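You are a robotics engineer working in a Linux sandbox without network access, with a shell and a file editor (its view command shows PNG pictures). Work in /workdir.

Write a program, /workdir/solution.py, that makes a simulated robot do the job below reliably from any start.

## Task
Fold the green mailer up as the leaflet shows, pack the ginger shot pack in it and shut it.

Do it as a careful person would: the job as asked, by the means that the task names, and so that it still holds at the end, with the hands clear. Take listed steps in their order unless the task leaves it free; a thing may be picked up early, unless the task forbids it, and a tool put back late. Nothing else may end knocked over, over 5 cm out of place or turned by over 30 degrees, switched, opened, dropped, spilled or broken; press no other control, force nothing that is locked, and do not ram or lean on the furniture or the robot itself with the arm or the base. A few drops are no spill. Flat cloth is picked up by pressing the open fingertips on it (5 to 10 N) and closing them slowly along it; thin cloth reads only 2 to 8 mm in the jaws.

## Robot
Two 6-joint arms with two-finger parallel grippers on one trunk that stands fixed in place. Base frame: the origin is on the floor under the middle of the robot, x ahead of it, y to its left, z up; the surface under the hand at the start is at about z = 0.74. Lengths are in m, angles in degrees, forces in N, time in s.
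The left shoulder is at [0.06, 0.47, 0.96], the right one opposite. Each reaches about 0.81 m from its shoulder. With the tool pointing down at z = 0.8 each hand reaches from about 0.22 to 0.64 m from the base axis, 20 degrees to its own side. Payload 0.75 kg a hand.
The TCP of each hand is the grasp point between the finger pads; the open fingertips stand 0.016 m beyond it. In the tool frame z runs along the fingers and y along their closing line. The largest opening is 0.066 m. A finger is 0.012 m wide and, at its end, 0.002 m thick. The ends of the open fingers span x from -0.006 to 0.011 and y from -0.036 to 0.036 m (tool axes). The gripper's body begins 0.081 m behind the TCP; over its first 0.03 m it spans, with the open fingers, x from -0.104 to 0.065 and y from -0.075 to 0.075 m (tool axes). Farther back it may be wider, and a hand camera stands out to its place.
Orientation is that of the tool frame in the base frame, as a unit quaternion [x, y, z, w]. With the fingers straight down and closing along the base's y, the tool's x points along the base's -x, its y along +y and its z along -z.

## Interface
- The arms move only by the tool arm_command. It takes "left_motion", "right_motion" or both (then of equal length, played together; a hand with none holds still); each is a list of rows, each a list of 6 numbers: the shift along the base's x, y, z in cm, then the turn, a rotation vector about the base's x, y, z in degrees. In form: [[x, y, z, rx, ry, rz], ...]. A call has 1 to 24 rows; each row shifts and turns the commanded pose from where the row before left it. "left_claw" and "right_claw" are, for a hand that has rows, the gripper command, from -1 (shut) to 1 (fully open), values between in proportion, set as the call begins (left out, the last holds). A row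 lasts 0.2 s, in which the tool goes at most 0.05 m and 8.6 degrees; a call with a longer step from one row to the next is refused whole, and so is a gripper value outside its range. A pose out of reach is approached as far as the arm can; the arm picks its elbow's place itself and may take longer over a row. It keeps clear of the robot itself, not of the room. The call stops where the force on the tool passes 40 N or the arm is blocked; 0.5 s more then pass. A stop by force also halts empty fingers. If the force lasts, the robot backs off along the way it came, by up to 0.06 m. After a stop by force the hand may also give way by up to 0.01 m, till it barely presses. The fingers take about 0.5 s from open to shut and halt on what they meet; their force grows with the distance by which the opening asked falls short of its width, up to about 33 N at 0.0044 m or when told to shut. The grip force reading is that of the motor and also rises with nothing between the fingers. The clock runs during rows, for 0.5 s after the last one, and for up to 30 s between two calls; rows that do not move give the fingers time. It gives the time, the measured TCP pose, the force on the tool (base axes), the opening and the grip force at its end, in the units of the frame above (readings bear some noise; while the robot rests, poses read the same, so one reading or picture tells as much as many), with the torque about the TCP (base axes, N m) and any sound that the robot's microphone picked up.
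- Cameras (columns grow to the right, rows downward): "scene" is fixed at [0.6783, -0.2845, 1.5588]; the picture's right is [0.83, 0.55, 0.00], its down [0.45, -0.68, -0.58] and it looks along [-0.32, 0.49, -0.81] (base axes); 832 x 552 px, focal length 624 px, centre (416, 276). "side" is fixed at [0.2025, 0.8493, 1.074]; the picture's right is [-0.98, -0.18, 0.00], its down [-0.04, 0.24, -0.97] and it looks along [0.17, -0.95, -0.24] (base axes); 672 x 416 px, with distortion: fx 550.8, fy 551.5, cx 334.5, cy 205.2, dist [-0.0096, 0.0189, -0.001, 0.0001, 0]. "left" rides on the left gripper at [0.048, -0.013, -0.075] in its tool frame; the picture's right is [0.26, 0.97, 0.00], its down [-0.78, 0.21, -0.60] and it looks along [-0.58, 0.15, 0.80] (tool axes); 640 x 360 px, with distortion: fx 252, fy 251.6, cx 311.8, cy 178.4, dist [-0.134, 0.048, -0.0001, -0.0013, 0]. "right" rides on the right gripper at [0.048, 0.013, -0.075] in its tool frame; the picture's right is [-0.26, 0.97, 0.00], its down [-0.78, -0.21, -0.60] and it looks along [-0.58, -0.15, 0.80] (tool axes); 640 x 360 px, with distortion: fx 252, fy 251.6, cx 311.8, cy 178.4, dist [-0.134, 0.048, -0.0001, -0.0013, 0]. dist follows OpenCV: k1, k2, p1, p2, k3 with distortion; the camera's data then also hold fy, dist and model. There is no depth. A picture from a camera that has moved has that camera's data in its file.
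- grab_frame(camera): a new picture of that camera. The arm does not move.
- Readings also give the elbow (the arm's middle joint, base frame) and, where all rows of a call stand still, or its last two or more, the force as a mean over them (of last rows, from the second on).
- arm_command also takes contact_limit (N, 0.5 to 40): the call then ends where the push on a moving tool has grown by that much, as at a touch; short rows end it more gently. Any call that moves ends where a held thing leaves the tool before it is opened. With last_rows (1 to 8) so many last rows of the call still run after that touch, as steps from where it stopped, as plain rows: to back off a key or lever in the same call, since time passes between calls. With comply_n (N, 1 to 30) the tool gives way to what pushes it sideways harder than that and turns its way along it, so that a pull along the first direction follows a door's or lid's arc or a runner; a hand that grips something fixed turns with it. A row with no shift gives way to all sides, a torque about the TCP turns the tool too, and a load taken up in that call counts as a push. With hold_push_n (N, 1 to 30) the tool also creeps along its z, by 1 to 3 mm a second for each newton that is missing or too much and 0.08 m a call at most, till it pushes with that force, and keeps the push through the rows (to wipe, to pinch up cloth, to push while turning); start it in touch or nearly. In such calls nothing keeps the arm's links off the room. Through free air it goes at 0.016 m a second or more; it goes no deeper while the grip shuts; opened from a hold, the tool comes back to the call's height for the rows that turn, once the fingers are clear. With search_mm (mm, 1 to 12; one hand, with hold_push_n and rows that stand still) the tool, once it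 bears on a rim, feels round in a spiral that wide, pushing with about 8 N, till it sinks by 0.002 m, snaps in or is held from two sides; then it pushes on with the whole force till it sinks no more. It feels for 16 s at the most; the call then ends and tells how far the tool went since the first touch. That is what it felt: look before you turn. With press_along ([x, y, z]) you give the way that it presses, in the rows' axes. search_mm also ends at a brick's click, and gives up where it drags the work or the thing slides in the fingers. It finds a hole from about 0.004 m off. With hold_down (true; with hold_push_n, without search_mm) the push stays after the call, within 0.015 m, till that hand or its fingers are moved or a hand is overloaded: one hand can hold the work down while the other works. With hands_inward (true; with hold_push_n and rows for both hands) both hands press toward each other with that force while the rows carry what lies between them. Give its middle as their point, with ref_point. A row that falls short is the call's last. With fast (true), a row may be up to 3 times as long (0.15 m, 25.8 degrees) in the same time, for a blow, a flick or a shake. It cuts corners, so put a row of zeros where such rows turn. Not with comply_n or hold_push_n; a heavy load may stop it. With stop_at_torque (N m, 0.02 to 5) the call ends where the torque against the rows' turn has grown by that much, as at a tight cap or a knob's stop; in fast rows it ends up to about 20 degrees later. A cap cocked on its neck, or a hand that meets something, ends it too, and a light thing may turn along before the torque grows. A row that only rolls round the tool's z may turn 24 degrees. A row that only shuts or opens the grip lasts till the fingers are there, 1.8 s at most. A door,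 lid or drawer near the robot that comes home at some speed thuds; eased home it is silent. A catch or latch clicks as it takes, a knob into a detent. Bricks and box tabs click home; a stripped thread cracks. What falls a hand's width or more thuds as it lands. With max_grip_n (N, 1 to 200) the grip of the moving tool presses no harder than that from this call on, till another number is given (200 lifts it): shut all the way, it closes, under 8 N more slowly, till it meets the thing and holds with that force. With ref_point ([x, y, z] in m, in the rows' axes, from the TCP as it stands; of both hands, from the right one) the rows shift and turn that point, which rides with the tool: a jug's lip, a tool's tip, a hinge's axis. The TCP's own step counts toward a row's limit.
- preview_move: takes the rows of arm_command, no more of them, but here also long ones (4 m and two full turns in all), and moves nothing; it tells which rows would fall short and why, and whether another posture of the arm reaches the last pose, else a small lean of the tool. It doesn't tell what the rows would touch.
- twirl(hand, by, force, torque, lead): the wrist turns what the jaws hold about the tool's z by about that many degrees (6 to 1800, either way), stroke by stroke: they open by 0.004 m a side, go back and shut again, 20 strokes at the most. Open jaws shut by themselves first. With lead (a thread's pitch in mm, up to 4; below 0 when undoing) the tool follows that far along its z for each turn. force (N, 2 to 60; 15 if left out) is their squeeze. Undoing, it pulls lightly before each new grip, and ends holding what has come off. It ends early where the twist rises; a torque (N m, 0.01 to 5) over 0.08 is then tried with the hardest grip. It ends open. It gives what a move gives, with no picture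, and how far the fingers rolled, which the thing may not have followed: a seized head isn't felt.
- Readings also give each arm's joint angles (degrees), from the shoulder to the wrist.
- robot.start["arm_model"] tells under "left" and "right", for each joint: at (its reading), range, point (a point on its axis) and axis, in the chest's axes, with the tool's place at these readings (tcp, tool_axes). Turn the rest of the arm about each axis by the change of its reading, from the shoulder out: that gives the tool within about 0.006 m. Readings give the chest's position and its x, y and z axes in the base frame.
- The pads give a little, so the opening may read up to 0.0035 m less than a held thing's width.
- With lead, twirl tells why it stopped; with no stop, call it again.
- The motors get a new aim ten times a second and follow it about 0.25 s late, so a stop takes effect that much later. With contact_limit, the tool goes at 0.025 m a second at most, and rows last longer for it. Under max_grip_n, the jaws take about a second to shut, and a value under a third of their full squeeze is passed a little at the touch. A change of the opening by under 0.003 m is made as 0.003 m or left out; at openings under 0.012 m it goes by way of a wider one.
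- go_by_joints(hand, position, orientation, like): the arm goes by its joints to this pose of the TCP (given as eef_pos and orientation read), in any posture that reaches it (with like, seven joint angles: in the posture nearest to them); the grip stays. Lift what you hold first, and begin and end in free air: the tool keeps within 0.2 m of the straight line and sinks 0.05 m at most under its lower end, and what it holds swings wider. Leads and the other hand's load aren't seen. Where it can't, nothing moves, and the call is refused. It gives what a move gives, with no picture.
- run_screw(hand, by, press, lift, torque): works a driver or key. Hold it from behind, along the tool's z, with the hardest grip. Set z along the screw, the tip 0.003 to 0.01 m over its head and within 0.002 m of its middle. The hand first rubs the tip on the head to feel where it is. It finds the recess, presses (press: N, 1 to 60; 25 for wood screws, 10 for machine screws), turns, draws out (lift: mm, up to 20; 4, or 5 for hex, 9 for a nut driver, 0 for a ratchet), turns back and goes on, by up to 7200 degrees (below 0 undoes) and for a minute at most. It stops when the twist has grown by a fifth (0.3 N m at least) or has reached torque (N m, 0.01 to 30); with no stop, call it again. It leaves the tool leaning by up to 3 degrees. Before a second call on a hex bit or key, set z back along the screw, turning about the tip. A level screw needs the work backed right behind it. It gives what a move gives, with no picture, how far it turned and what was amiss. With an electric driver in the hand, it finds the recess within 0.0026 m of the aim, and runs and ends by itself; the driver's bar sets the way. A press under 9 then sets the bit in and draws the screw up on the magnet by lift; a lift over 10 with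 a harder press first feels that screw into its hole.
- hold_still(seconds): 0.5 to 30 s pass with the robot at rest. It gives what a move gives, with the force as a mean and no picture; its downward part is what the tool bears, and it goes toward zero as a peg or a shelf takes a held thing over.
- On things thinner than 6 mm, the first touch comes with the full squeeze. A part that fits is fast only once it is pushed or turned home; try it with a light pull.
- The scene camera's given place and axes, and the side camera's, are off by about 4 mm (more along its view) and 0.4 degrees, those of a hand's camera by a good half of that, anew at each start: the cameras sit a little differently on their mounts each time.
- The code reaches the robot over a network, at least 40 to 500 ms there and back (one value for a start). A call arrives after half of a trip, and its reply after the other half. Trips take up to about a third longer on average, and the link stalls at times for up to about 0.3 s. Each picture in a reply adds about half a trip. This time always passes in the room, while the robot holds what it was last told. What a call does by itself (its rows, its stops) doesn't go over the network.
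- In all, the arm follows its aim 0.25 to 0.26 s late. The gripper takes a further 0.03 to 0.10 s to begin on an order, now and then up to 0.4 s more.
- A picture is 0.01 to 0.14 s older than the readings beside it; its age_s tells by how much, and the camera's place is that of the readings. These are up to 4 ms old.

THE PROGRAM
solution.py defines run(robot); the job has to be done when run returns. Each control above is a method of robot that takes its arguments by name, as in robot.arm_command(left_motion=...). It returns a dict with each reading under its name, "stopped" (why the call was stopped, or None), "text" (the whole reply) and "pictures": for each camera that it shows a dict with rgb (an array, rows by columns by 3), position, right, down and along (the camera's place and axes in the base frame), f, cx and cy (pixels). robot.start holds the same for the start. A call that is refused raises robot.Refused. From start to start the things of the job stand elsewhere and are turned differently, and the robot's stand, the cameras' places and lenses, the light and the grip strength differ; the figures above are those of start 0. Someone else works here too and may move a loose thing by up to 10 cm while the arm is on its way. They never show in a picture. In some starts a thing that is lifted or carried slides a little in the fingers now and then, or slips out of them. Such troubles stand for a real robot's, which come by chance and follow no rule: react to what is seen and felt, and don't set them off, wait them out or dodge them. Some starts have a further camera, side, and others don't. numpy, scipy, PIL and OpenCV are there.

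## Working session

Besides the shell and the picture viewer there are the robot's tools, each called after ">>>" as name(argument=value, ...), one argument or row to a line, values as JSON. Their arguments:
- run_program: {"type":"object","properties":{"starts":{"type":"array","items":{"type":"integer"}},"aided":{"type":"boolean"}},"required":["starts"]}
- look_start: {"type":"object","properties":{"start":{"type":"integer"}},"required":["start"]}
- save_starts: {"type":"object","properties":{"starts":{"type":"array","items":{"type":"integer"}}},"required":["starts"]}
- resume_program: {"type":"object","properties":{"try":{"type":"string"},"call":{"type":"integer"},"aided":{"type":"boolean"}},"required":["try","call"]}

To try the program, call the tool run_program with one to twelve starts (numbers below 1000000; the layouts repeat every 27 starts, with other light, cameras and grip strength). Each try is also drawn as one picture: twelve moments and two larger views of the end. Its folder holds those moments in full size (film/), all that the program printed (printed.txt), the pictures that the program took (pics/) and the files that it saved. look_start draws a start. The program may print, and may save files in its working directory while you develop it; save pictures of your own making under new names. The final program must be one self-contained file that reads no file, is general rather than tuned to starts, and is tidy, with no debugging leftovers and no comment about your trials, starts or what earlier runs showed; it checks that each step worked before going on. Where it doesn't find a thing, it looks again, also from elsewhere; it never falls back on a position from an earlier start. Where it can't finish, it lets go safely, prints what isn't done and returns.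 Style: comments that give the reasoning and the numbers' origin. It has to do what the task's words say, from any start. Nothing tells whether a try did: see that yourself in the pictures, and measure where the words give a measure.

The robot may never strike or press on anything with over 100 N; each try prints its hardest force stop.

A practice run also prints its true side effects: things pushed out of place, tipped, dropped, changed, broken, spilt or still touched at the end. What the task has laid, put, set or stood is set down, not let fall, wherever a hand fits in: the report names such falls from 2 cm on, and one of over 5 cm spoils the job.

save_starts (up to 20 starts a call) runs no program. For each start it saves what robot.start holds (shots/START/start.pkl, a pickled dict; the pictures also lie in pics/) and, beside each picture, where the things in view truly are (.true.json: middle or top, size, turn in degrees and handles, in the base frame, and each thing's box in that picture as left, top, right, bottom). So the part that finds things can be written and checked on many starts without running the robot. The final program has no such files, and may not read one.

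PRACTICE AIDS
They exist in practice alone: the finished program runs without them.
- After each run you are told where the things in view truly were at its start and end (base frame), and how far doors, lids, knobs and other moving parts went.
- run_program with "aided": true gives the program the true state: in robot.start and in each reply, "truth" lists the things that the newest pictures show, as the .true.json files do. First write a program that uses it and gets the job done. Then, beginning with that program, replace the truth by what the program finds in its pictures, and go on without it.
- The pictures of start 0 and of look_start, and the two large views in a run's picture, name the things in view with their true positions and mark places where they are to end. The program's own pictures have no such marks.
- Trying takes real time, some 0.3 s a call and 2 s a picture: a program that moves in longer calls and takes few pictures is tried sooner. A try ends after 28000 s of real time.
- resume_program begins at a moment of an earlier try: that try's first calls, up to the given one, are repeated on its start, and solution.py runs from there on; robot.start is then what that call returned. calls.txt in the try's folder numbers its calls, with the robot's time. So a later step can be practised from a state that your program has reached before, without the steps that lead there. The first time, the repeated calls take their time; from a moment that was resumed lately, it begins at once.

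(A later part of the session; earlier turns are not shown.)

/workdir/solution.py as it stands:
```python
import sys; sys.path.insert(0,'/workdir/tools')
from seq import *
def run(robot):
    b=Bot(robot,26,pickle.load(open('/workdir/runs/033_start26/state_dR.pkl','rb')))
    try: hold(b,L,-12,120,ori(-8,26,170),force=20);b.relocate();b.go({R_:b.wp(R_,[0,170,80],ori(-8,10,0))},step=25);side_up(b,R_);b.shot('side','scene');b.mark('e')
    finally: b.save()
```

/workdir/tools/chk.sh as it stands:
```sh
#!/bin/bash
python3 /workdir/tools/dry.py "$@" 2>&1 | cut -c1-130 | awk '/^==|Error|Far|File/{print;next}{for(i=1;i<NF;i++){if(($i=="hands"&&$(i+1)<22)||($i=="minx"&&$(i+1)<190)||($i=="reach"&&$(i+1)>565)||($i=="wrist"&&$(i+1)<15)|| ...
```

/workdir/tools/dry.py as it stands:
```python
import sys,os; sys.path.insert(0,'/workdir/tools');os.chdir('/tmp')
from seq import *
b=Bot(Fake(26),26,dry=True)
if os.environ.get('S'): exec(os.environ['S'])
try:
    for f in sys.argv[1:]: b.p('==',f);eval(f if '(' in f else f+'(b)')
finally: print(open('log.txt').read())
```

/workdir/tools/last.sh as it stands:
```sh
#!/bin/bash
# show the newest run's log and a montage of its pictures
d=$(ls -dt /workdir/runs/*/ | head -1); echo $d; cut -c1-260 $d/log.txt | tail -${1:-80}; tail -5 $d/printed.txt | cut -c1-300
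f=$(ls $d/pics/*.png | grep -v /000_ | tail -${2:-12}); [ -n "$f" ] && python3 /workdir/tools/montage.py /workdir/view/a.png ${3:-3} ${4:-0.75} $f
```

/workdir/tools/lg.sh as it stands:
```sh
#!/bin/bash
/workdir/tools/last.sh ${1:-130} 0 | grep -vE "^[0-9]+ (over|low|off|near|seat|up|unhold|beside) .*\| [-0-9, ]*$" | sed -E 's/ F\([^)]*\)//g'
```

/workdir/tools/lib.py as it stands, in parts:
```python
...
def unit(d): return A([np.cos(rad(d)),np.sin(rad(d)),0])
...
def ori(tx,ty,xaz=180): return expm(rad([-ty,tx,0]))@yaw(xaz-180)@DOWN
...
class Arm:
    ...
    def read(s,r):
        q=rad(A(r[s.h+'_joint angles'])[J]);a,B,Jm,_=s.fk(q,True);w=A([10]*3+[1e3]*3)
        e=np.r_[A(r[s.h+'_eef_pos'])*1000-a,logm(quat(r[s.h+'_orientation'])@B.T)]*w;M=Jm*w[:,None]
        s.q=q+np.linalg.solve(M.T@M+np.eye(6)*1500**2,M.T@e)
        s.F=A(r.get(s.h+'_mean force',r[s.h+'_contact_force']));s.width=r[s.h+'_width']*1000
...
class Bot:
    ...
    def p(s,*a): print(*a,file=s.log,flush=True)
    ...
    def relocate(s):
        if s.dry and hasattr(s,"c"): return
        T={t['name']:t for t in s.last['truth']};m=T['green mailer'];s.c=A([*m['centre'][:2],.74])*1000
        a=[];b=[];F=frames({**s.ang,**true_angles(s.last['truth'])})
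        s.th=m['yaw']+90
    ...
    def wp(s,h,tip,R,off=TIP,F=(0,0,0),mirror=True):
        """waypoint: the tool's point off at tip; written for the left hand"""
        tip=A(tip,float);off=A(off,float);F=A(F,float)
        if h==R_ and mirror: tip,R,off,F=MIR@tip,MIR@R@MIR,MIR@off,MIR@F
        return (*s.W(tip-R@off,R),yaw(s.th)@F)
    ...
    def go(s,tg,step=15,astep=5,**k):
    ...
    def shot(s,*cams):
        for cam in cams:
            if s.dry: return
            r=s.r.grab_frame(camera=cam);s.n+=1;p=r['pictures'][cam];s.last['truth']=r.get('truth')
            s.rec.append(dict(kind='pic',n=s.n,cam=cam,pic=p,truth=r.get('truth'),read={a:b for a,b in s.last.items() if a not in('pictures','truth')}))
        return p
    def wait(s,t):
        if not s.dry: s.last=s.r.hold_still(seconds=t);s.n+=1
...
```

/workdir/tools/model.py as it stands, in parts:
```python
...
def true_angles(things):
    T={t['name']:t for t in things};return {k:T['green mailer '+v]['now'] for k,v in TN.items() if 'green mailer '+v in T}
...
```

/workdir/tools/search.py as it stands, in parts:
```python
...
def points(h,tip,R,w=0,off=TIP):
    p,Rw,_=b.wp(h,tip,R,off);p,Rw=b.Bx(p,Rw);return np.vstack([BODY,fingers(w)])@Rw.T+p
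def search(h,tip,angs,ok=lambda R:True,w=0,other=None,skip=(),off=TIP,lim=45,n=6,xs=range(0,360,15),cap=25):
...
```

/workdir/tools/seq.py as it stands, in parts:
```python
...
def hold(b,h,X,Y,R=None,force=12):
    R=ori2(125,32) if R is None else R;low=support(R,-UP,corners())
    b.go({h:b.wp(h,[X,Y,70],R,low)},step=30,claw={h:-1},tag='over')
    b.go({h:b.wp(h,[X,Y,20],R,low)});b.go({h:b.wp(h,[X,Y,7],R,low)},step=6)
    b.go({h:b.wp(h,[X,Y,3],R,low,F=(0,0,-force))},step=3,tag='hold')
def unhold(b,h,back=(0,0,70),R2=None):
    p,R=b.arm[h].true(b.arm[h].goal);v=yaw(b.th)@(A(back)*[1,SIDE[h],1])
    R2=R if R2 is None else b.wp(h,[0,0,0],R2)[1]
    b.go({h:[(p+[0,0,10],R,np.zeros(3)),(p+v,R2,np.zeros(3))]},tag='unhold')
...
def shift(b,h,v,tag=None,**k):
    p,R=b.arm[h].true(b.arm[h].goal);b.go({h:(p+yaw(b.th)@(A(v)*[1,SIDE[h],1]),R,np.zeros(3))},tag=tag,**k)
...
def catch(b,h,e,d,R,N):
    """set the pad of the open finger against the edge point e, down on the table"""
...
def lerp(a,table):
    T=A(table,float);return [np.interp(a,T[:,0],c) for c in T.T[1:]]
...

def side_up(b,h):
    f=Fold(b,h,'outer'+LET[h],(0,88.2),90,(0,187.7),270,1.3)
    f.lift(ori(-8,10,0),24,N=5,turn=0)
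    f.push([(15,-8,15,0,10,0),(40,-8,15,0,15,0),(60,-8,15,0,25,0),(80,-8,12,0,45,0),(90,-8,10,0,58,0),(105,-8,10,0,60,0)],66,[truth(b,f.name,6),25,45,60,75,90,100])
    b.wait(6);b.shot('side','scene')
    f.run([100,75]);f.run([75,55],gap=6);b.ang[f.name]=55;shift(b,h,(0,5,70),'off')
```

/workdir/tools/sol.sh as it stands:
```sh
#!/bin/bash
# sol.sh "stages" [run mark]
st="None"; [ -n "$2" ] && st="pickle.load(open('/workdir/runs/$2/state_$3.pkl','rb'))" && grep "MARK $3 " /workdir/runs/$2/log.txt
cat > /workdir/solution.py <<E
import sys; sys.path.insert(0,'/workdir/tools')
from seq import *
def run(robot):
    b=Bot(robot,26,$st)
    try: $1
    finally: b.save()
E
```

```bash
cd /workdir; python3 - <<'E'
s=open('tools/seq.py').read();s=s[:s.index('def side_up')]
s+='''def side_curl(b,h,N=5):
    R=ori(0,10,180);d=unit(270);e,lead=catch(b,h,(0,187.7,0),d,R,N);n=LET[h]
    at=lambda y,z,N,T:b.wp(h,e+[0,y,z],R,lead,F=(0,-N,T))
    b.go({h:[at(-1,12,N,1),at(-4,25,N,1),at(-10,37,N*.7,1)]},step=8,tag='lifted')
    b.go({h:[at(-21,42,2,0),at(-34,42,2,0)]},step=8,tag='curled');b.wait(2)
    b.go({h:[at(-15,36,0,0),at(8,30,0,0)]},tag='back');b.ang.update({'top'+n:15,'inner'+n:15})
def jaw(b,h,w,y,z,tx,ty,F=(0,0),X=0):
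    """the outer finger's pad at y, z"""
    return b.wp(h,[X,y,z],ori(tx,ty,180),[3,w/2,16],F=(0,*F))
def side_up(b,h):
    n=LET[h];at=lambda *a,**k:jaw(b,h,66,*a,**k)
    b.go({h:at(205,25,0,46)},step=20,claw={h:1});b.go({h:at(198,9,0,46)},step=8);b.go({h:at(192,3,0,46)},step=4,tag='low')
    b.go({h:at(150,3,0,46,(-1,0))},step=8,tag='wedge');b.ang['outer'+n]=10
    b.go({h:at(128,5,0,46,(-3,2))},step=8,tag='wedge')
    arc=lambda a,r=37:(88.2+r*np.cos(rad(a))+1.5*np.sin(rad(a)),1.4+r*np.sin(rad(a))-1.5*np.cos(rad(a)))
    on=lambda a,T=3:at(*arc(a),*lerp(a,[(0,0,46),(40,0,44),(70,-6,34),(100,-10,26)]),(-T*np.sin(rad(a)),T*np.cos(rad(a))))
    for a0,a1 in((8,40),(40,70),(70,88),(88,102)):
        b.ang['outer'+n]=a1;b.go({h:[on(a) for a in np.linspace(a0,a1,5)[1:]]},step=8,tag=a1)
    b.wait(6);b.shot('side','scene');b.ang['outer'+n]=55
    b.go({h:[on(a,0) for a in(90,75,60,45)]},tag='back');b.go({h:at(150,45,0,44)},tag='off');b.go({h:at(185,85,0,42)},tag='off')
def side_roll(b,h):
    n=LET[h];w=44
    def inner(y,z,tx,ty,F=(0,0)): return b.wp(h,[0,y,z],ori(tx,ty,180),[3,-w/2-1,16],F=(0,*F))
    b.go({h:inner(140,85,0,42)},claw={h:w/33-1});b.go({h:inner(130,68,0,42)},tag='low')
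    b.ang.update({'outer'+n:88,'top'+n:20,'inner'+n:20})
    b.go({h:[inner(105,72,0,42,(-1,0)),inner(85,73,0,42,(-2,0)),inner(70,69,0,42,(-2,-1))]},step=8,tag='B')
    b.ang.update({'top'+n:40,'inner'+n:40})
    b.go({h:[inner(63,62,-3,42,(-2,-2)),inner(58,53,-5,41,(-1,-3))]},step=6,tag='C');b.shot('side','scene')
    b.ang.update({'top'+n:60,'inner'+n:60})
    b.go({h:[jaw(b,h,w,90.5,21,-9,32,(-2,-3)),jaw(b,h,w,90.5,20,-13,20,(-2,-3))]},step=6,tag='D')
    b.ang.update({'top'+n:75,'inner'+n:75})
    b.go({h:jaw(b,h,28,90.5,16,-17,10,(-1,-2))},step=4,claw={h:28/33-1},tag='E');b.shot('side','scene')
    b.ang.update({'top'+n:90,'inner'+n:90})
    b.go({h:jaw(b,h,14,90.5,12,-20,2)},step=3,claw={h:14/33-1},tag='F',free=False)
    b.go({h:jaw(b,h,9,89.5,12,-20,0)},step=1,claw={h:-1},tag='G',still=4,free=False);b.p('width',b.arm[h].width)
'''
open('tools/seq.py','w').write(s)
E
S="$(cat /tmp/S)" python3 tools/dry.py "hold(b,L,-12,120,ori(-8,26,170),force=20)" "side_curl(b,R_)" "side_up(b,R_)" "side_roll(b,R_)" | cut -c1-140
```

```text
None l r 28 table 108 hands 128 reach 544 wrist 30 minx 375 l:tuck 64 r:tuck 46 29 30 0 13 50 -27
== hold(b,L,-12,120,ori(-8,26,170),force=20)
over l 1 table 110 hands 158 reach 409 wrist 31 minx 378 l:tuck 64 r:tuck 46 27 31 6
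None l 4 table 60 hands 160 reach 408 wrist 25 minx 324 l:wingL 29 r:tuck 46 35 25 -4
None l 3 table 47 hands 174 reach 406 wrist 23 minx 324 l:wingL 19 r:tuck 46 38 23 -7
hold l 5 table 43 hands 179 reach 406 wrist 23 minx 321 l:wingL 17 r:tuck 46 39 23 -8
== side_curl(b,R_)
None r 13 table 111 hands 183 reach 449 wrist 48 minx 380 l:wingL 17 r:wingR 37 14 48 29
None r 3 table 81 hands 194 reach 448 wrist 44 minx 385 l:wingL 17 r:wingR 30 15 44 28
None r 3 table 71 hands 188 reach 451 wrist 43 minx 353 l:wingL 17 r:wingR 28 15 43 29
near r 2 table 66 hands 184 reach 454 wrist 43 minx 353 l:wingL 17 r:wingR 27 15 43 29
edge r 5 table 66 hands 175 reach 460 wrist 43 minx 353 l:wingL 17 r:bearR* 25 14 43 30
  stall -0.0 z 0.0 free 6.4
lifted r 6 table 72 hands 165 reach 467 wrist 44 minx 353 l:wingL 17 r:bearR* 27 13 49 33
curled r 4 table 105 hands 142 reach 483 wrist 49 minx 387 l:wingL 17 r:wingR 33 12 51 36
back r 4 table 96 hands 151 reach 477 wrist 46 minx 385 l:wingL 17 r:wingR 32 14 46 30
== side_up(b,R_)
None r 8 table 52 hands 193 reach 444 wrist 38 minx 354 l:wingL 17 r:wingR 33 75 45 -37
None r 3 table 36 hands 246 reach 392 wrist 44 minx 354 l:wingL 17 r:innerR* 42 78 44 -40
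low r 3 table 30 hands 241 reach 395 wrist 43 minx 354 l:wingL 17 r:innerR* 36 79 43 -40
wedge r 6 table 30 hands 200 reach 413 wrist 41 minx 353 l:wingL 17 r:innerR* 2 80 41 -35
wedge r 3 table 30 hands 177 reach 424 wrist 40 minx 353 l:wingL 17 r:innerR* 4 79 40 -32
40 r 4 table 38 hands 162 reach 431 wrist 39 minx 353 l:wingL 17 r:innerR* 3 73 39 -23
70 r 4 table 61 hands 133 reach 441 wrist 30 minx 351 l:wingL 17 r:innerR 9 52 30 0
88 r 4 table 80 hands 116 reach 453 wrist 28 minx 374 l:wingL 17 r:innerR 17 37 28 16
102 r 4 table 87 hands 103 reach 463 wrist 28 minx 372 l:wingL 17 r:innerR* 11 26 29 27
back r 6 table 59 hands 114 reach 454 wrist 28 minx 349 l:wingL 17 r:innerR* 11 70 37 -20
off r 3 table 64 hands 169 reach 425 wrist 38 minx 384 l:wingL 17 r:innerR* 23 70 41 -24
off r 4 table 86 hands 203 reach 410 wrist 42 minx 387 l:wingL 17 r:innerR* 37 62 45 -17
== side_roll(b,R_)
None r 3 table 81 hands 231 reach 403 wrist 42 minx 386 l:wingL 17 r:innerR* 42 67 42 -24
low r 2 table 64 hands 221 reach 407 wrist 41 minx 385 l:wingL 17 r:innerR* 23 69 41 -26
B r 9 table 65 hands 161 reach 437 wrist 38 minx 384 l:wingL 17 r:innerR* 23 67 38 -16
C r 4 table 48 hands 151 reach 435 wrist 31 minx 346 l:wingL 17 r:innerR* 21 73 31 -22
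D r 5 table 53 hands 108 reach 457 wrist 23 minx 332 l:wingL 17 r:outerR* 12 13 26 39
E r 3 table 67 hands 96 reach 469 wrist 28 minx 324 l:wingL 17 r:tuck 3 -9 33 60
F r 3 table 64 hands 90 reach 480 wrist 35 minx 318 l:wingL 17 r:topR* 1 -20 40 70
G r 1 table 64 hands 88 reach 485 wrist 42 minx 318 l:wingL 17 r:topR* 1 -21 42 70
width 0
```

```bash
cd /workdir; sed -i 's/def jaw(b,h,w,y,z,tx,ty,F=(0,0),X=0):/def jaw(b,h,w,y,z,tx,ty,F=(0,0)):/; s/return b.wp(h,\[X,y,z\],ori(tx,ty,180),\[3,w\/2,16\]/return b.wp(h,[tx*.4,y,z],ori(tx,ty,180),[3,w\/2,16]/' tools/seq.py
tools/sol.sh "hold(b,L,-12,120,ori(-8,26,170),force=20);b.relocate();side_curl(b,R_);side_up(b,R_);b.mark('e');side_roll(b,R_);b.shot('side','scene');b.mark('f')" 033_start26 dR
```

```text
MARK dR call 146
```

>>> resume_program(
  try="033_start26",
  call=146,
  aided=true,
)

```text
start 26: the program ran to its end; ended at 462 s after 42 calls; force stops 0; side effects: gift right front ear is still touched; gift right side is still touched; gift right roll is still touched; gift left side is still touched; gift right inner is still touched; picture: runs/035_start26/film.png
truly, at the start (base frame, m): green mailer middle [0.358, 0.054, 0.741], turned -93.0 degrees; ginger shot pack middle [0.537, -0.212, 0.758], turned 97.0 degrees; green mailer inside top [0.362, 0.054, 0.743], turned -93.0 degrees; kale wad middle [0.481, -0.35, 0.764], turned -85.0 degrees; pineapple cube middle [0.41, -0.375, 0.764], turned -111.0 degrees; green mailer right inner wall middle [0.35, -0.112, 0.741], turned to 0.0 degrees (shut 90.0, open 0.0); green mailer right wall top middle [0.351, -0.085, 0.741], turned to 0.0 degrees (shut 90.0, open 0.0); kale wad middle [0.477, -0.407, 0.764], turned -98.0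 degrees; pineapple cube middle [0.405, -0.435, 0.764], turned -97.0 degrees; green mailer right back ear middle [0.428, -0.057, 0.741], turned to 0.0 degrees (shut 90.0, open 0.0); green mailer right outer wall middle [0.353, -0.058, 0.741], turned to 0.0 degrees (shut 90.0, open 0.0); green mailer front wall middle [0.282, 0.058, 0.741], turned to 0.0 degrees (shut 90.0, open 0.0); small chopping board middle [0.445, -0.435, 0.746], turned -90.0 degrees; green mailer left front ear middle [0.288, 0.165, 0.741], turned to -0.0 degrees (shut 90.0, open 0.0); green mailer right lid wing middle [0.506, -0.047, 0.741], turned to 0.0 degrees (shut 90.0, open 0.0); green mailer right front ear middle [0.278, -0.05, 0.741], turned to -0.0 degrees (shut 90.0, open 0.0)
truly, at the end (base frame, m): green mailer middle [0.412, 0.015, 0.742], turned -89.0 degrees; ginger shot pack middle [0.537, -0.212, 0.758], turned 97.0 degrees; green mailer inside top [0.416, 0.015, 0.743], turned -89.0 degrees; green mailer right outer wall middle [0.414, -0.075, 0.766], turned to 85.9 degrees (shut 90.0, open 0.0); green mailer right wall top middle [0.414, -0.077, 0.793], turned to -9.7 degrees (shut 90.0, open 0.0); green mailer left outer wall middle [0.41, 0.128, 0.742], turned to -0.1 degrees (shut 90.0, open 0.0); green mailer left wall top middle [0.409, 0.155, 0.742], turned to 0.4 degrees (shut 90.0, open 0.0); green mailer right front ear middle [0.376, -0.071, 0.77], turned to 87.9 degrees (shut 90.0, open 0.0); green mailer right back ear middle [0.448, -0.07, 0.769], turned to 88.4 degrees (shut 90.0, open 0.0); green mailer right inner wall middle [0.413, -0.072, 0.819], turned to 29.8 degrees (shut 90.0, open 0.0); green mailer left front ear middle [0.372, 0.102, 0.77],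 turned to 84.2 degrees (shut 90.0, open 0.0); green mailer left inner wall middle [0.408, 0.182, 0.742], turned to -0.0 degrees (shut 90.0, open 0.0); green mailer left back ear middle [0.445, 0.102, 0.769], turned to 86.6 degrees (shut 90.0, open 0.0); green mailer right lid wing middle [0.485, -0.077, 0.841], turned to -0.0 degrees (shut 90.0, open 0.0); green mailer front wall middle [0.352, 0.014, 0.764], turned to 73.4 degrees (shut 90.0, open 0.0); green mailer back wall middle [0.469, 0.016, 0.766], turned to 78.7 degrees (shut 90.0, open 0.0)
truly, parts that move: green mailer right inner wall turns from 90 (shut) to 0 (open) degrees: 0 at the start, 0 to 43.9 on the way, 29.8 at the end; green mailer right wall top turns from 90 (shut) to 0 (open) degrees: 0 at the start, -9.7 to 31.2 on the way, -9.7 at the end; green mailer right back ear turns from 90 (shut) to 0 (open) degrees: 0 at the start, 0 to 95.7 on the way, 88.4 at the end; green mailer right outer wall turns from 90 (shut) to 0 (open) degrees: 0 at the start, -0.1 to 91.4 on the way, 85.9 at the end; green mailer front wall turns from 90 (shut) to 0 (open) degrees: 0 at the start, 0 to 73.8 on the way, 73.4 at the end; green mailer left front ear turns from 90 (shut) to 0 (open) degrees: -0 at the start, -0 to 84.4 on the way, 84.2 at the end; green mailer right lid wing turns from 90 (shut) to 0 (open) degrees: 0 at the start, 0 to 0 on the way, -0 at the end; green mailer right front ear turns from 90 (shut) to 0 (open) degrees: -0 at the start, -0 to 93.8 on the way, 87.9 at the end
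```

```bash
cd /workdir; tools/lg.sh 150; python3 tools/crop.py - 1.0 4 side scene
```

```text
/workdir/runs/035_start26/
147 over l(-8,117,73) e(0.1,-0.5,1.1) | -1,1,2 0 0 bearL=87 fearL=84 bearR=86 fearR=88
150 hold l(-8,118,4) e(-0.3,0.6,-0.5) | -1,1,1 0 0 front=74
155 edge r(-1,160,7) e(-0.8,4.8,0.9) | 0,0,2 0 0 
  stall -4.9 z 1.4 free 6.4
156 lifted r(-1,148,46) e(-0.7,-0.3,2.5) | 1,1,1 0 0 outerR=12 topR=12 innerR=11
157 curled r(0,126,55) e(0.4,1.5,6.5) | 2,1,1 0 0 outerR=-0 topR=31 innerR=39
159 back r(-1,165,37) e(-0.9,-1.2,0.7) | 2,1,2 0 0 topR=14 innerR=21
163 wedge r(-1,126,28) e(-1.0,-0.7,1.1) | 2,1,2 0 0 
164 wedge r(-1,103,30) e(-0.8,-2.5,1.2) | 2,1,7 0 3 back=79 outerL=3 outerR=3
165 40 r(1,91,51) e(1.0,-2.6,4.2) | 2,3,18 0 10 outerL=10
166 70 r(3,79,57) e(6.6,3.9,2.8) | 2,3,20 0 12 outerL=12 outerR=18 innerR=13
167 88 r(1,69,52) e(5.5,7.0,-2.1) | -1,1,12 -1 7 outerL=7 outerR=49 topR=-0 innerR=7
168 102 r(-0,58,52) e(5.2,5.6,-0.7) | -1,1,11 -1 6 bearR=89 outerR=88 innerR=15
172 back r(-1,92,48) e(-0.4,0.8,-0.7) | -2,1,2 -1 0 outerL=-0 bearR=86 outerR=51
MARK e call 174
176 low r(0,148,54) e(0.5,0.9,0.9) | -2,1,2 -1 0 outerR=48
177 B r(4,81,71) e(3.6,-6.2,17.1) | 0,1,1 -1 0 bearR=88 outerR=83 topR=-6
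178 C r(-1,77,36) e(-1.3,1.9,-2.2) | 0,1,1 -1 0 bearR=86 outerR=77 topR=-2
181 D r(-6,74,26) e(-0.3,3.8,-1.8) | -1,1,3 -1 1 outerR=70 topR=3 innerR=22
182 E r(-6,78,19) e(1.4,1.1,1.1) | 0,2,1 -1 0 outerR=79
185 F r(-1,86,20) e(7.4,2.9,7.4) | 2,3,2 0 0 topR=5 innerR=28
186 G r(-1,86,22) e(7.0,1.3,9.6) | 2,3,2 0 0 bearR=88 outerR=86 topR=-9
width 5.8
MARK f call 188
['214_side.png', '215_scene.png', '223_side.png', '224_scene.png', '227_side.png', '228_scene.png', '231_side.png', '232_scene.png']
```

View /workdir/view/a.png

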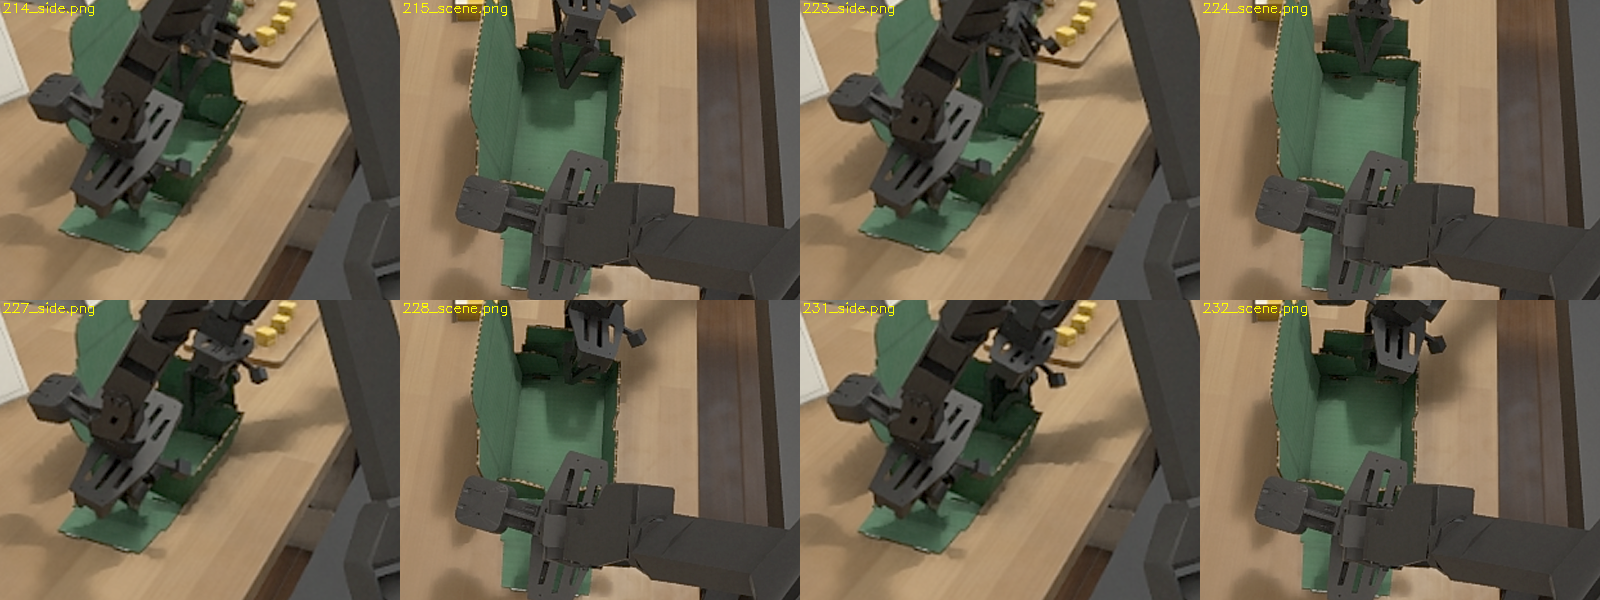

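```bash
cd /workdir; python3 - <<'E'
s=open('tools/seq.py').read()
s=s.replace("b.go({h:at(150,45,0,44)},tag='off');b.go({h:at(185,85,0,42)},tag='off')","b.go({h:at(160,25,0,44)},tag='off');b.go({h:at(225,40,0,42)},tag='off')")
s=s.replace("b.go({h:inner(140,85,0,42)},claw={h:w/33-1});b.go({h:inner(130,68,0,42)},tag='low')","b.go({h:inner(180,62,0,42)},claw={h:w/33-1});b.go({h:inner(135,60,0,42)},tag='low')")
s=s.replace("[inner(105,72,0,42,(-1,0)),","[inner(108,68,0,42,(-1,0)),")
s+='''def side_hold(b,o):
    b.go({o:b.wp(o,[-15,60,110],ori(-10,15,270))},step=25);hold(b,o,-5,0,ori(-10,15,270),force=20);b.relocate()
'''
open('tools/seq.py','w').write(s)
E
S="$(cat /tmp/S)" tools/chk.sh "side_hold(b,L)" "side_curl(b,R_)" "side_up(b,R_)" "side_roll(b,R_)"
```

```text
== side_hold(b,L)
== side_curl(b,R_)
== side_up(b,R_)
70 r 4 table 61 hands 14 reach 439 wrist 29 minx 350 l:lid 8 r:innerR 9 52 29 0
88 r 4 table 80 hands 3 reach 450 wrist 28 minx 371 l:lid 8 r:innerR 17 37 28 16
102 r 4 table 87 hands 1 reach 460 wrist 28 minx 368 l:lid 8 r:innerR* 11 26 28 28
back r 6 table 59 hands 1 reach 452 wrist 28 minx 348 l:lid 8 r:innerR* 11 70 37 -20
== side_roll(b,R_)
D r 5 table 53 hands 6 reach 453 wrist 23 minx 327 l:lid 8 r:outerR* 12 13 26 39
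E r 3 table 67 hands 3 reach 465 wrist 27 minx 317 l:lid 8 r:outerR* 5 -10 32 61
F r 3 table 64 hands 2 reach 475 wrist 34 minx 310 l:lid 8 r:topR* 1 -21 39 71
G r 1 table 64 hands 3 reach 480 wrist 42 minx 310 l:lid 8 r:topR* 1 -22 42 72
```

```bash
cd /workdir; cat > /tmp/q.py <<'E'
import sys; sys.path.insert(0,'/workdir/tools')
from search import *
b.c=A([410,12,740.]);b.th=0
ang={'front':76,'back':80,'fearL':84,'fearR':88,'bearL':86,'bearR':86,'outerL':90,'topL':90,'innerL':90}
oth=np.vstack([points(R_,[tx*.4,y,z],ori(tx,ty,180),w,[3,w/2,16]) for y,z,tx,ty,w in((82,38,-8,32,50),(90,20,-13,20,44),(90,16,-17,10,28),(90,12,-20,0,6),(92,22,-5,41,44))])
for X,Y in((-5,0),(-15,0),(-15,-10),(-5,12),(-15,12)):
    print(X,Y);search(L,[X,Y,4],[ang],other=oth,skip=('base',),lim=40,n=5)
E
python3 /tmp/q.py
```

```text
-5 0
  [-10,35,90] c9 J(48 21 -88)
-15 0
  [-5,35,90] c9 J(47 27 -85); [-10,35,75] c6 J(50 20 -105)
-15 -10
  [-5,40,90] c8 J(62 27 -100)
-5 12
  
-15 12
  [-10,30,90] c7 J(32 22 -72); [-5,30,75] c6 J(33 29 -88)
```

```bash
cd /workdir; sed -i 's/for X,Y in.*/for X,Y in((-15,22),(-15,32),(-22,28),(-5,32)):/' /tmp/q.py; python3 /tmp/q.py; sed -i "s/,'outerL':90,'topL':90,'innerL':90//" /tmp/q.py; python3 /tmp/q.py
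```

```text
-15 22
  
-15 32
  
-22 28
  [0,20,270] c7 J(17 41 123)
-5 32
  
-15 22
  [-10,25,270] c12 J(19 24 120); [-10,30,105] c12 J(34 21 -60); [-5,30,75] c9 J(35 28 -91); [-5,25,300] c8 J(23 31 147); [-5,25,225] c7 J(23 32 72)
-15 32
  [-5,20,285] c10 J(13 35 140); [-5,20,300] c8 J(13 35 155); [-10,25,105] c7 J(19 24 -46); [-5,20,225] c6 J(13 36 80)
-22 28
  [-5,20,270] c10 J(13 35 126); [0,20,300] c8 J(17 41 153); [0,25,225] c7 J(26 37 68); [-5,20,240] c6 J(13 35 96); [-5,30,105] c6 J(37 27 -62)
-5 32
  [-10,20,285] c10 J(8 30 145); [-10,20,300] c9 J(8 30 160); [-10,25,90] c8 J(19 26 -61); [-10,30,210] c7 J(37 22 40); [-5,25,60] c7 J(23 32 -94)
```

```bash
cd /workdir; python3 - <<'E'
s=open('tools/seq.py').read()
s=s.replace("b.go({o:b.wp(o,[-15,60,110],ori(-10,15,270))},step=25);hold(b,o,-5,0,ori(-10,15,270),force=20)","b.go({o:b.wp(o,[-20,60,110],ori(-5,20,270))},step=25);hold(b,o,-18,35,ori(-5,20,270),force=20)")
s=s.replace("    b.ang.update({'top'+n:90,'inner'+n:90})\n","    unhold(b,OTHER[h],(0,30,75));b.ang.update({'top'+n:90,'inner'+n:90})\n")
open('tools/seq.py','w').write(s)
E
S="$(cat /tmp/S)" tools/chk.sh "side_hold(b,L)" "side_curl(b,R_)" "side_up(b,R_)" "side_roll(b,R_)";tools/sol.sh "side_hold(b,L);side_curl(b,R_);side_up(b,R_);b.mark('e');side_roll(b,R_);b.shot('side','scene');b.mark('f')" 033_start26 dR
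```

```text
== side_hold(b,L)
hold l 5 table 52 hands 119 reach 479 wrist 35 minx 307 l:fearL 5 r:tuck 46 13 35 127
== side_curl(b,R_)
None r 13 table 111 hands 119 reach 449 wrist 48 minx 380 l:fearL 5 r:wingR 37 14 48 29
None r 3 table 81 hands 119 reach 448 wrist 44 minx 385 l:fearL 5 r:wingR 30 15 44 28
None r 3 table 71 hands 112 reach 451 wrist 43 minx 353 l:fearL 5 r:wingR 28 15 43 29
near r 2 table 66 hands 108 reach 454 wrist 43 minx 353 l:fearL 5 r:wingR 27 15 43 29
edge r 5 table 66 hands 99 reach 460 wrist 43 minx 353 l:fearL 5 r:bearR* 25 14 43 30
lifted r 6 table 72 hands 94 reach 467 wrist 44 minx 353 l:fearL 5 r:bearR* 27 13 49 33
curled r 4 table 105 hands 73 reach 483 wrist 49 minx 387 l:fearL 5 r:wingR 33 12 51 36
back r 4 table 96 hands 81 reach 477 wrist 46 minx 385 l:fearL 5 r:wingR 32 14 46 30
== side_up(b,R_)
None r 8 table 52 hands 120 reach 444 wrist 38 minx 354 l:fearL 5 r:wingR 33 75 45 -37
None r 3 table 36 hands 170 reach 392 wrist 44 minx 354 l:fearL 5 r:innerR* 42 78 44 -40
low r 3 table 30 hands 165 reach 395 wrist 43 minx 354 l:fearL 5 r:innerR* 36 79 43 -40
wedge r 6 table 30 hands 123 reach 413 wrist 41 minx 353 l:fearL 5 r:innerR* 2 80 41 -35
wedge r 3 table 30 hands 101 reach 424 wrist 40 minx 353 l:fearL 5 r:innerR* 4 79 40 -32
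40 r 4 table 38 hands 86 reach 431 wrist 39 minx 353 l:fearL 5 r:innerR* 3 73 39 -23
70 r 4 table 61 hands 56 reach 439 wrist 29 minx 350 l:fearL 5 r:innerR 9 52 29 0
88 r 4 table 80 hands 39 reach 450 wrist 28 minx 371 l:fearL 5 r:innerR 17 37 28 16
102 r 4 table 87 hands 26 reach 460 wrist 28 minx 368 l:fearL 5 r:innerR* 11 26 28 28
back r 6 table 59 hands 37 reach 452 wrist 28 minx 348 l:fearL 5 r:innerR* 11 70 37 -20
off r 4 table 55 hands 93 reach 425 wrist 38 minx 352 l:fearL 5 r:innerR* 6 73 41 -29
off r 5 table 58 hands 141 reach 404 wrist 42 minx 354 l:fearL 5 r:innerR* 24 67 44 -30
== side_roll(b,R_)
None r 2 table 58 hands 196 reach 387 wrist 43 minx 355 l:fearL 5 r:innerR* 69 70 43 -33
low r 4 table 56 hands 151 reach 405 wrist 41 minx 354 l:fearL 5 r:innerR* 25 71 41 -28
B r 9 table 58 hands 86 reach 437 wrist 38 minx 354 l:fearL 5 r:innerR* 25 67 38 -16
C r 4 table 48 hands 75 reach 435 wrist 31 minx 346 l:fearL 5 r:innerR* 21 73 31 -22
D r 5 table 53 hands 35 reach 453 wrist 23 minx 327 l:fearL 5 r:outerR* 12 13 26 39
E r 3 table 67 hands 19 reach 465 wrist 27 minx 317 l:fearL 5 r:outerR* 5 -10 32 61
unhold l 10 table 54 hands 19 reach 479 wrist 35 minx 307 l:fearL* 6 r:outerR* 6 11 42 127
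MARK dR call 146
```

>>> resume_program(
  try="033_start26",
  call=146,
  aided=true,
)

```text
start 26: the program ran to its end; ended at 472 s after 44 calls; force stops 0; side effects: gift right side is still touched; gift right inner is still touched; picture: runs/036_start26/film.png
truly, at the start (base frame, m): green mailer middle [0.358, 0.054, 0.741], turned -93.0 degrees; ginger shot pack middle [0.537, -0.212, 0.758], turned 97.0 degrees; green mailer inside top [0.362, 0.054, 0.743], turned -93.0 degrees; kale wad middle [0.481, -0.35, 0.764], turned -85.0 degrees; pineapple cube middle [0.41, -0.375, 0.764], turned -111.0 degrees; green mailer right inner wall middle [0.35, -0.112, 0.741], turned to 0.0 degrees (shut 90.0, open 0.0); green mailer right wall top middle [0.351, -0.085, 0.741], turned to 0.0 degrees (shut 90.0, open 0.0); kale wad middle [0.477, -0.407, 0.764], turned -98.0 degrees; pineapple cube middle [0.405, -0.435, 0.764], turned -97.0 degrees; green mailer right back ear middle [0.428, -0.057, 0.741], turned to 0.0 degrees (shut 90.0, open 0.0); green mailer right outer wall middle [0.353, -0.058, 0.741], turned to 0.0 degrees (shut 90.0, open 0.0); green mailer front wall middle [0.282, 0.058, 0.741], turned to 0.0 degrees (shut 90.0, open 0.0); small chopping board middle [0.445, -0.435, 0.746], turned -90.0 degrees; green mailer left front ear middle [0.288, 0.165, 0.741], turned to -0.0 degrees (shut 90.0, open 0.0); green mailer right lid wing middle [0.506, -0.047, 0.741], turned to 0.0 degrees (shut 90.0, open 0.0); green mailer right front ear middle [0.278, -0.05, 0.741], turned to -0.0 degrees (shut 90.0, open 0.0)
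truly, at the end (base frame, m): green mailer middle [0.413, 0.017, 0.741], turned -89.0 degrees; ginger shot pack middle [0.537, -0.212, 0.758], turned 97.0 degrees; green mailer inside top [0.417, 0.017, 0.743], turned -89.0 degrees; green mailer right wall top middle [0.416, -0.07, 0.793], turned to 29.4 degrees (shut 90.0, open 0.0); green mailer right inner wall middle [0.415, -0.053, 0.778], turned to 110.6 degrees (shut 90.0, open 0.0); green mailer right outer wall middle [0.416, -0.071, 0.766], turned to 89.2 degrees (shut 90.0, open 0.0); green mailer right front ear middle [0.376, -0.069, 0.771], turned to 89.1 degrees (shut 90.0, open 0.0); green mailer right back ear middle [0.455, -0.067, 0.771], turned to 89.1 degrees (shut 90.0, open 0.0); green mailer left front ear middle [0.372, 0.103, 0.771], turned to 84.3 degrees (shut 90.0, open 0.0); green mailer left back ear middle [0.45, 0.104, 0.771], turned to 86.7 degrees (shut 90.0, open 0.0); green mailer front wall middle [0.353, 0.016, 0.764], turned to 69.4 degrees (shut 90.0, open 0.0); green mailer right lid wing middle [0.502, -0.075, 0.836], turned to -0.0 degrees (shut 90.0, open 0.0); green mailer left lid wing middle [0.497, 0.113, 0.836], turned to 1.3 degrees (shut 90.0, open 0.0); green mailer left outer wall middle [0.411, 0.13, 0.742], turned to 0.0 degrees (shut 90.0, open 0.0); green mailer back wall middle [0.474, 0.019, 0.764], turned to 69.9 degrees (shut 90.0, open 0.0); green mailer lid middle [0.499, 0.019, 0.835], turned to 0.6 degrees (shut 90.0, open 0.0)
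truly, parts that move: green mailer right inner wall turns from 90 (shut) to 0 (open) degrees: 0 at the start, 0 to 113.2 on the way, 110.6 at the end; green mailer right wall top turns from 90 (shut) to 0 (open) degrees: 0 at the start, 0 to 45.7 on the way, 29.4 at the end; green mailer right back ear turns from 90 (shut) to 0 (open) degrees: 0 at the start, 0 to 144.2 on the way, 89.1 at the end; green mailer right outer wall turns from 90 (shut) to 0 (open) degrees: 0 at the start, -0.1 to 101.8 on the way, 89.2 at the end; green mailer front wall turns from 90 (shut) to 0 (open) degrees: 0 at the start, 0 to 73.8 on the way, 69.4 at the end; green mailer left front ear turns from 90 (shut) to 0 (open) degrees: -0 at the start, -0 to 84.4 on the way, 84.3 at the end; green mailer right lid wing turns from 90 (shut) to 0 (open) degrees: 0 at the start, 0 to 0 on the way, -0 at the end; green mailer right front ear turns from 90 (shut) to 0 (open) degrees: -0 at the start, -0 to 133.1 on the way, 89.1 at the end
```

```bash
cd /workdir; tools/lg.sh 150; python3 tools/crop.py - 1.0 4 side scene
```

```text
/workdir/runs/036_start26/
148 over l(-16,31,72) e(-0.1,0.5,0.4) | -1,1,2 0 0 front=74 back=79 bearL=87 fearL=84 bearR=86 fearR=88
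151 hold l(-17,32,5) e(-1.6,1.2,-0.1) | 0,1,1 0 0 
156 edge r(-2,158,7) e(-1.5,2.6,1.1) | 0,0,1 0 0 
  stall -2.7 z 1.5 free 6.4
157 lifted r(-1,148,45) e(-1.0,0.3,2.0) | 0,0,1 0 0 outerR=10 topR=13 innerR=12
158 curled r(1,124,56) e(1.0,0.2,7.5) | 1,1,1 0 0 outerR=-0 topR=35 innerR=38
160 back r(-2,166,36) e(-1.5,0.4,-0.2) | 1,1,1 0 0 topR=16 innerR=22
164 wedge r(1,127,26) e(0.8,0.3,-0.2) | 1,1,1 0 0 
165 wedge r(-1,105,27) e(-1.2,-0.2,-2.0) | 1,1,1 0 0 outerR=12 topR=18
166 40 r(0,92,47) e(0.1,-1.6,-0.0) | 1,1,1 0 0 outerR=42
167 70 r(-3,73,55) e(0.6,-2.0,0.7) | 1,1,1 0 0 outerR=73
168 88 r(-4,61,57) e(0.5,-1.2,2.3) | 1,1,1 0 0 bearR=90 fearR=91 outerR=90
169 102 r(-4,54,54) e(1.6,1.8,2.0) | 1,1,1 0 0 front=72 back=76 bearR=144 fearR=132 outerR=99
173 back r(-2,91,48) e(-1.4,-0.4,-0.6) | 1,1,1 0 0 front=67 back=70 bearR=86 fearR=88 outerR=58
174 off r(1,136,49) e(0.9,0.0,1.2) | 1,1,1 0 0 outerR=48 topR=15 innerR=20
175 off r(0,200,61) e(0.3,-0.4,-0.9) | 1,1,1 0 0 outerR=46 topR=11 innerR=17
MARK e call 175
178 B r(-2,88,54) e(-1.9,0.7,0.1) | 1,1,1 0 0 bearR=98 fearR=98 outerR=93 topR=22 innerR=25
179 C r(-1,76,40) e(-2.0,0.2,2.2) | 1,1,1 0 0 bearR=120 fearR=116 outerR=99 topR=43 innerR=42
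182 D r(-6,67,35) e(-0.2,-3.3,7.4) | 1,1,1 0 0 bearR=117 topR=46 innerR=60
183 E r(-6,68,38) e(1.1,-8.3,19.9) | 1,1,1 0 0 bearR=112 fearR=111 topR=18 innerR=96
186 unhold l(-14,58,81) e(1.3,-1.6,1.4) | 2,2,1 0 0 front=69 bearR=104 fearR=104 outerR=95 innerR=107
187 F r(-4,73,36) e(3.6,-10.2,24.2) | 2,5,1 0 0 bearR=91 fearR=91 outerR=90 topR=25 innerR=113
188 G r(-4,74,36) e(3.6,-11.1,24.3) | 2,5,1 0 0 topR=29 innerR=111
width 23.599999999999998
MARK f call 190
['215_side.png', '216_scene.png', '224_side.png', '225_scene.png', '228_side.png', '229_scene.png', '233_side.png', '234_scene.png']
```

View /workdir/view/a.png

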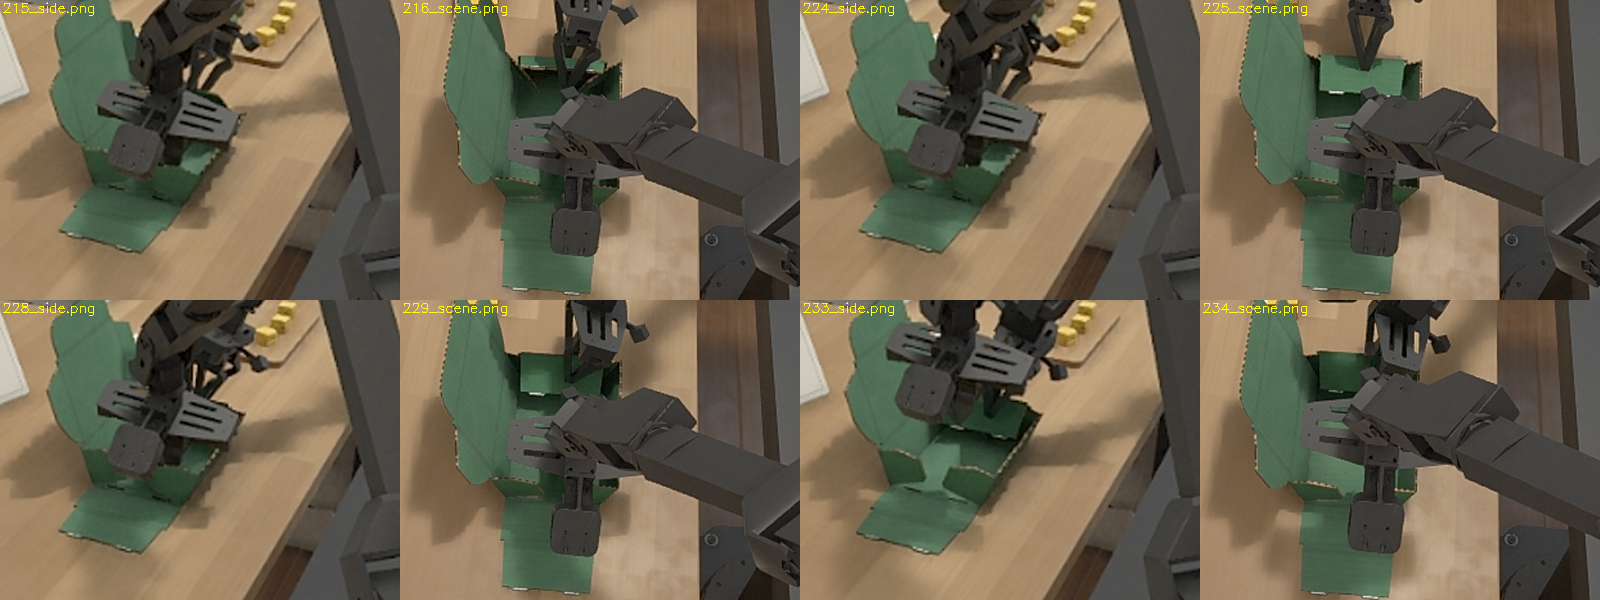

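```bash
cd /workdir; cat > /tmp/ts.py <<'E'
import sys,pickle; sys.path.insert(0,'/workdir/tools')
from model import true_angles
keys=sys.argv[1].split(',')
for d in sys.argv[2:]:
    last=None;out=[]
    for r in pickle.load(open(f'/workdir/runs/{d}_start26/rec.pkl','rb')):
        t=r.get('truth') or r['read'].get('truth')
        if not t: continue
        a=true_angles(t);v=[a.get(k) for k in keys]
        if v[0] is None: continue
        if last is None or any(x is not None and (y is None or abs(x-y)>(.6 if i==0 else 20)) for i,(x,y) in enumerate(zip(v,last))): out.append(f"{r['n']}@{r['read']['clock']:.0f}:"+'/'.join('-' if x is None else f'{x:.0f}' if i else f'{x:.1f}' for i,x in enumerate(v)));last=[x if x is not None else y for x,y in zip(v,last or v)]
    print(d,' '.join(out))
E
python3 /tmp/ts.py front,fearL,fearR 030 032 033 036;python3 /tmp/ts.py back,bearL,bearR 030 032 033 036
```

```text
030 1@4:0.0/-0/-0 20@50:6.3/0/0 26@61:29.0/0/0 27@64:92.4/0/0 28@66:135.6/-2/-2 30@77:94.5/-1/-1 31@79:80.9/-1/-1
032 75@200:80.7/-/-1 76@204:80.7/-1/-1 78@208:90.0/-1/-1 79@211:89.1/-1/-1 80@212:80.9/-1/-1 105@274:87.7/28/-1 106@276:91.2/59/-1 107@278:91.7/85/-1 108@280:92.7/88/-1 111@290:80.2/58/-1 138@358:87.5/52/28 139@360:92.3/52/59 140@362:92.4/52/85 144@374:77.9/52/56
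033 82@218:80.9/-1/-1 105@275:90.4/49/-1 106@277:89.1/69/-1 107@279:84.8/84/-1 108@281:81.1/97/-1 109@283:77.2/144/-1 111@291:74.9/84/-1 137@359:92.0/84/47 138@361:89.3/84/69 139@363:85.2/84/83 140@365:79.9/84/98 141@367:75.2/84/150 143@375:73.8/84/88
036 147@391:73.8/84/88 169@435:72.0/84/132 171@442:67.8/84/133 173@445:67.2/84/88 179@458:67.6/84/116 184@463:68.2/84/110 186@467:69.2/84/104
030 1@4:-0.0/0/0 45@113:1.7/0/0 50@123:15.6/0/0 51@125:48.0/0/0 52@128:80.0/0/0 53@131:55.0/0/0 54@133:35.9/0/0 61@153:35.3/0/0 65@163:65.6/0/0 66@167:89.3/0/0 67@170:120.4/0/0 68@173:127.8/0/0 69@175:134.8/-0/-0 70@177:141.1/-7/-7 72@188:133.3/-4/-4 73@192:84.5/-4/-4
032 76@204:84.0/-4/-4 78@208:82.7/-4/-4 79@211:82.0/-4/-4 91@237:90.5/47/-4 92@239:84.6/21/-4 97@253:87.2/61/-4 98@256:88.0/108/-4 99@258:79.0/148/-4 101@266:78.0/87/-4 124@322:91.8/87/46 125@324:84.7/87/21 130@338:90.2/87/63 131@340:89.6/87/112 132@342:80.4/87/148 134@350:79.0/87/87
033 82@218:81.7/-/-4 85@225:81.7/-4/-4 91@238:89.1/48/-4 92@239:85.2/22/-4 93@241:84.5/22/-4 97@253:87.5/62/-4 98@256:88.0/109/-4 99@258:78.6/148/-4 101@266:77.6/87/-4 123@322:91.7/87/46 124@324:85.3/87/21 129@338:88.2/87/63 130@340:88.1/87/110 131@342:80.9/87/146 133@350:78.8/87/86
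036 148@392:78.8/87/86 169@435:75.7/87/144 171@442:70.6/87/140 173@445:69.8/87/86 179@458:69.1/87/120 186@467:69.7/87/104
```

```bash
cd /workdir; python3 - <<'E'
s=open('tools/seq.py').read()
s=s.replace("((8,40),(40,70),(70,88),(88,102))","((8,40),(40,70),(70,90))").replace("for a in(90,75,60,45)]},tag='back');b.go({h:at(160,25,0,44)},tag='off');b.go({h:at(225,40,0,42)},tag='off')","for a in(75,60,45,35)]},tag='back');b.go({h:at(150,12,0,40)},tag='off');b.go({h:at(215,30,0,42)},tag='off')").replace("b.wait(6);b.shot('side','scene');b.ang['outer'+n]=55","b.wait(6);b.ang['outer'+n]=52")
a=s.index('def side_roll');c=s.index('def side_hold')
s=s[:a]+'''def side_roll(b,h):
    n=LET[h];w=44
    def inner(y,z,tx,ty,F=(0,0)): return b.wp(h,[tx*.4,y,z],ori(tx,ty,180),[3,-w/2-1,16],F=(0,*F))
    b.go({h:inner(175,70,0,42)},claw={h:w/33-1});b.go({h:inner(128,71,0,42)},tag='low')
    b.ang.update({'outer'+n:88,'top'+n:20,'inner'+n:20})
    b.go({h:[inner(100,79,0,42,(-1,0)),inner(79,78,0,42,(-2,0))]},step=8,tag='B')
    b.ang.update({'top'+n:40,'inner'+n:40})
    b.go({h:[inner(68,71,-3,42,(-2,-1)),inner(60,57,-5,41,(-1,-2))]},step=6,tag='C')
    for w,ty,z,tx,g in((39,32,29,-9,100),(34,22,29,-13,120),(29,14,28,-16,135),(23,7,25,-19,150),(16,2,21,-20,165)):
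        if w==23: unhold(b,OTHER[h],(0,30,75))
        b.ang.update({'top'+n:g/2,'inner'+n:g/2});b.go({h:jaw(b,h,w,91,z,tx,ty,(-1,-2))},astep=6,claw={h:w/33-1},tag=w,still=2)
    b.shot('side','scene')
    b.go({h:jaw(b,h,9,89.5,18,-20,0)},claw={h:-1},tag='G',still=4,free=False);b.p('width',b.arm[h].width)
    b.go({h:jaw(b,h,30,100,19,-20,0)},claw={h:30/33-1},tag='open',still=3);shift(b,h,(-20,0,60),'off')
def press_ears(b,h):
    R=ori(-5,15,90);at=lambda z,F=0:b.wp(h,[0,87,z],R,F=(0,0,-F))
    b.go({h:b.wp(h,[-10,130,90],R)},step=25,claw={h:40/33-1});b.go({h:at(62)},tag='over');b.go({h:at(39,3)},step=5,tag='pressed');b.go({h:at(65)},tag='rel')
'''+s[c:]
open('tools/seq.py','w').write(s)
E
S="$(cat /tmp/S)" tools/chk.sh "side_hold(b,L)" "press_ears(b,R_)" "side_curl(b,R_)" "side_up(b,R_)" "side_roll(b,R_)" | grep -v "l:fearL 5 r:[a-zA-Z]*\*\|hands [0-9]\{3\}.*l:fearL 5 r:[a-zA-Z]* [1-9][0-9]"
```

```text
== side_hold(b,L)
== press_ears(b,R_)
over r 4 table 116 hands 66 reach 481 wrist 44 minx 366 l:fearL 5 r:tuck 12 13 45 -51
pressed r 5 table 93 hands 51 reach 480 wrist 42 minx 362 l:fearL 5 r:wingR 7 14 42 -52
rel r 2 table 106 hands 61 reach 481 wrist 43 minx 363 l:fearL 5 r:tuck 10 13 45 -51
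== side_curl(b,R_)
None r 19 table 111 hands 68 reach 479 wrist 45 minx 352 l:fearL 5 r:tuck 10 14 48 29
curled r 4 table 105 hands 73 reach 483 wrist 49 minx 387 l:fearL 5 r:wingR 33 12 51 36
back r 4 table 96 hands 81 reach 477 wrist 46 minx 385 l:fearL 5 r:wingR 32 14 46 30
== side_up(b,R_)
70 r 4 table 61 hands 56 reach 439 wrist 29 minx 350 l:fearL 5 r:innerR 9 52 29 0
back r 6 table 51 hands 51 reach 442 wrist 29 minx 351 l:fearL 5 r:innerR 12 74 39 -24
== side_roll(b,R_)
```

```bash
cd /workdir; tools/sol.sh "side_hold(b,L);press_ears(b,R_);side_curl(b,R_);side_up(b,R_);b.mark('e');side_roll(b,R_);b.shot('side','scene');b.mark('f')" 033_start26 dR
```

```text
MARK dR call 146
```

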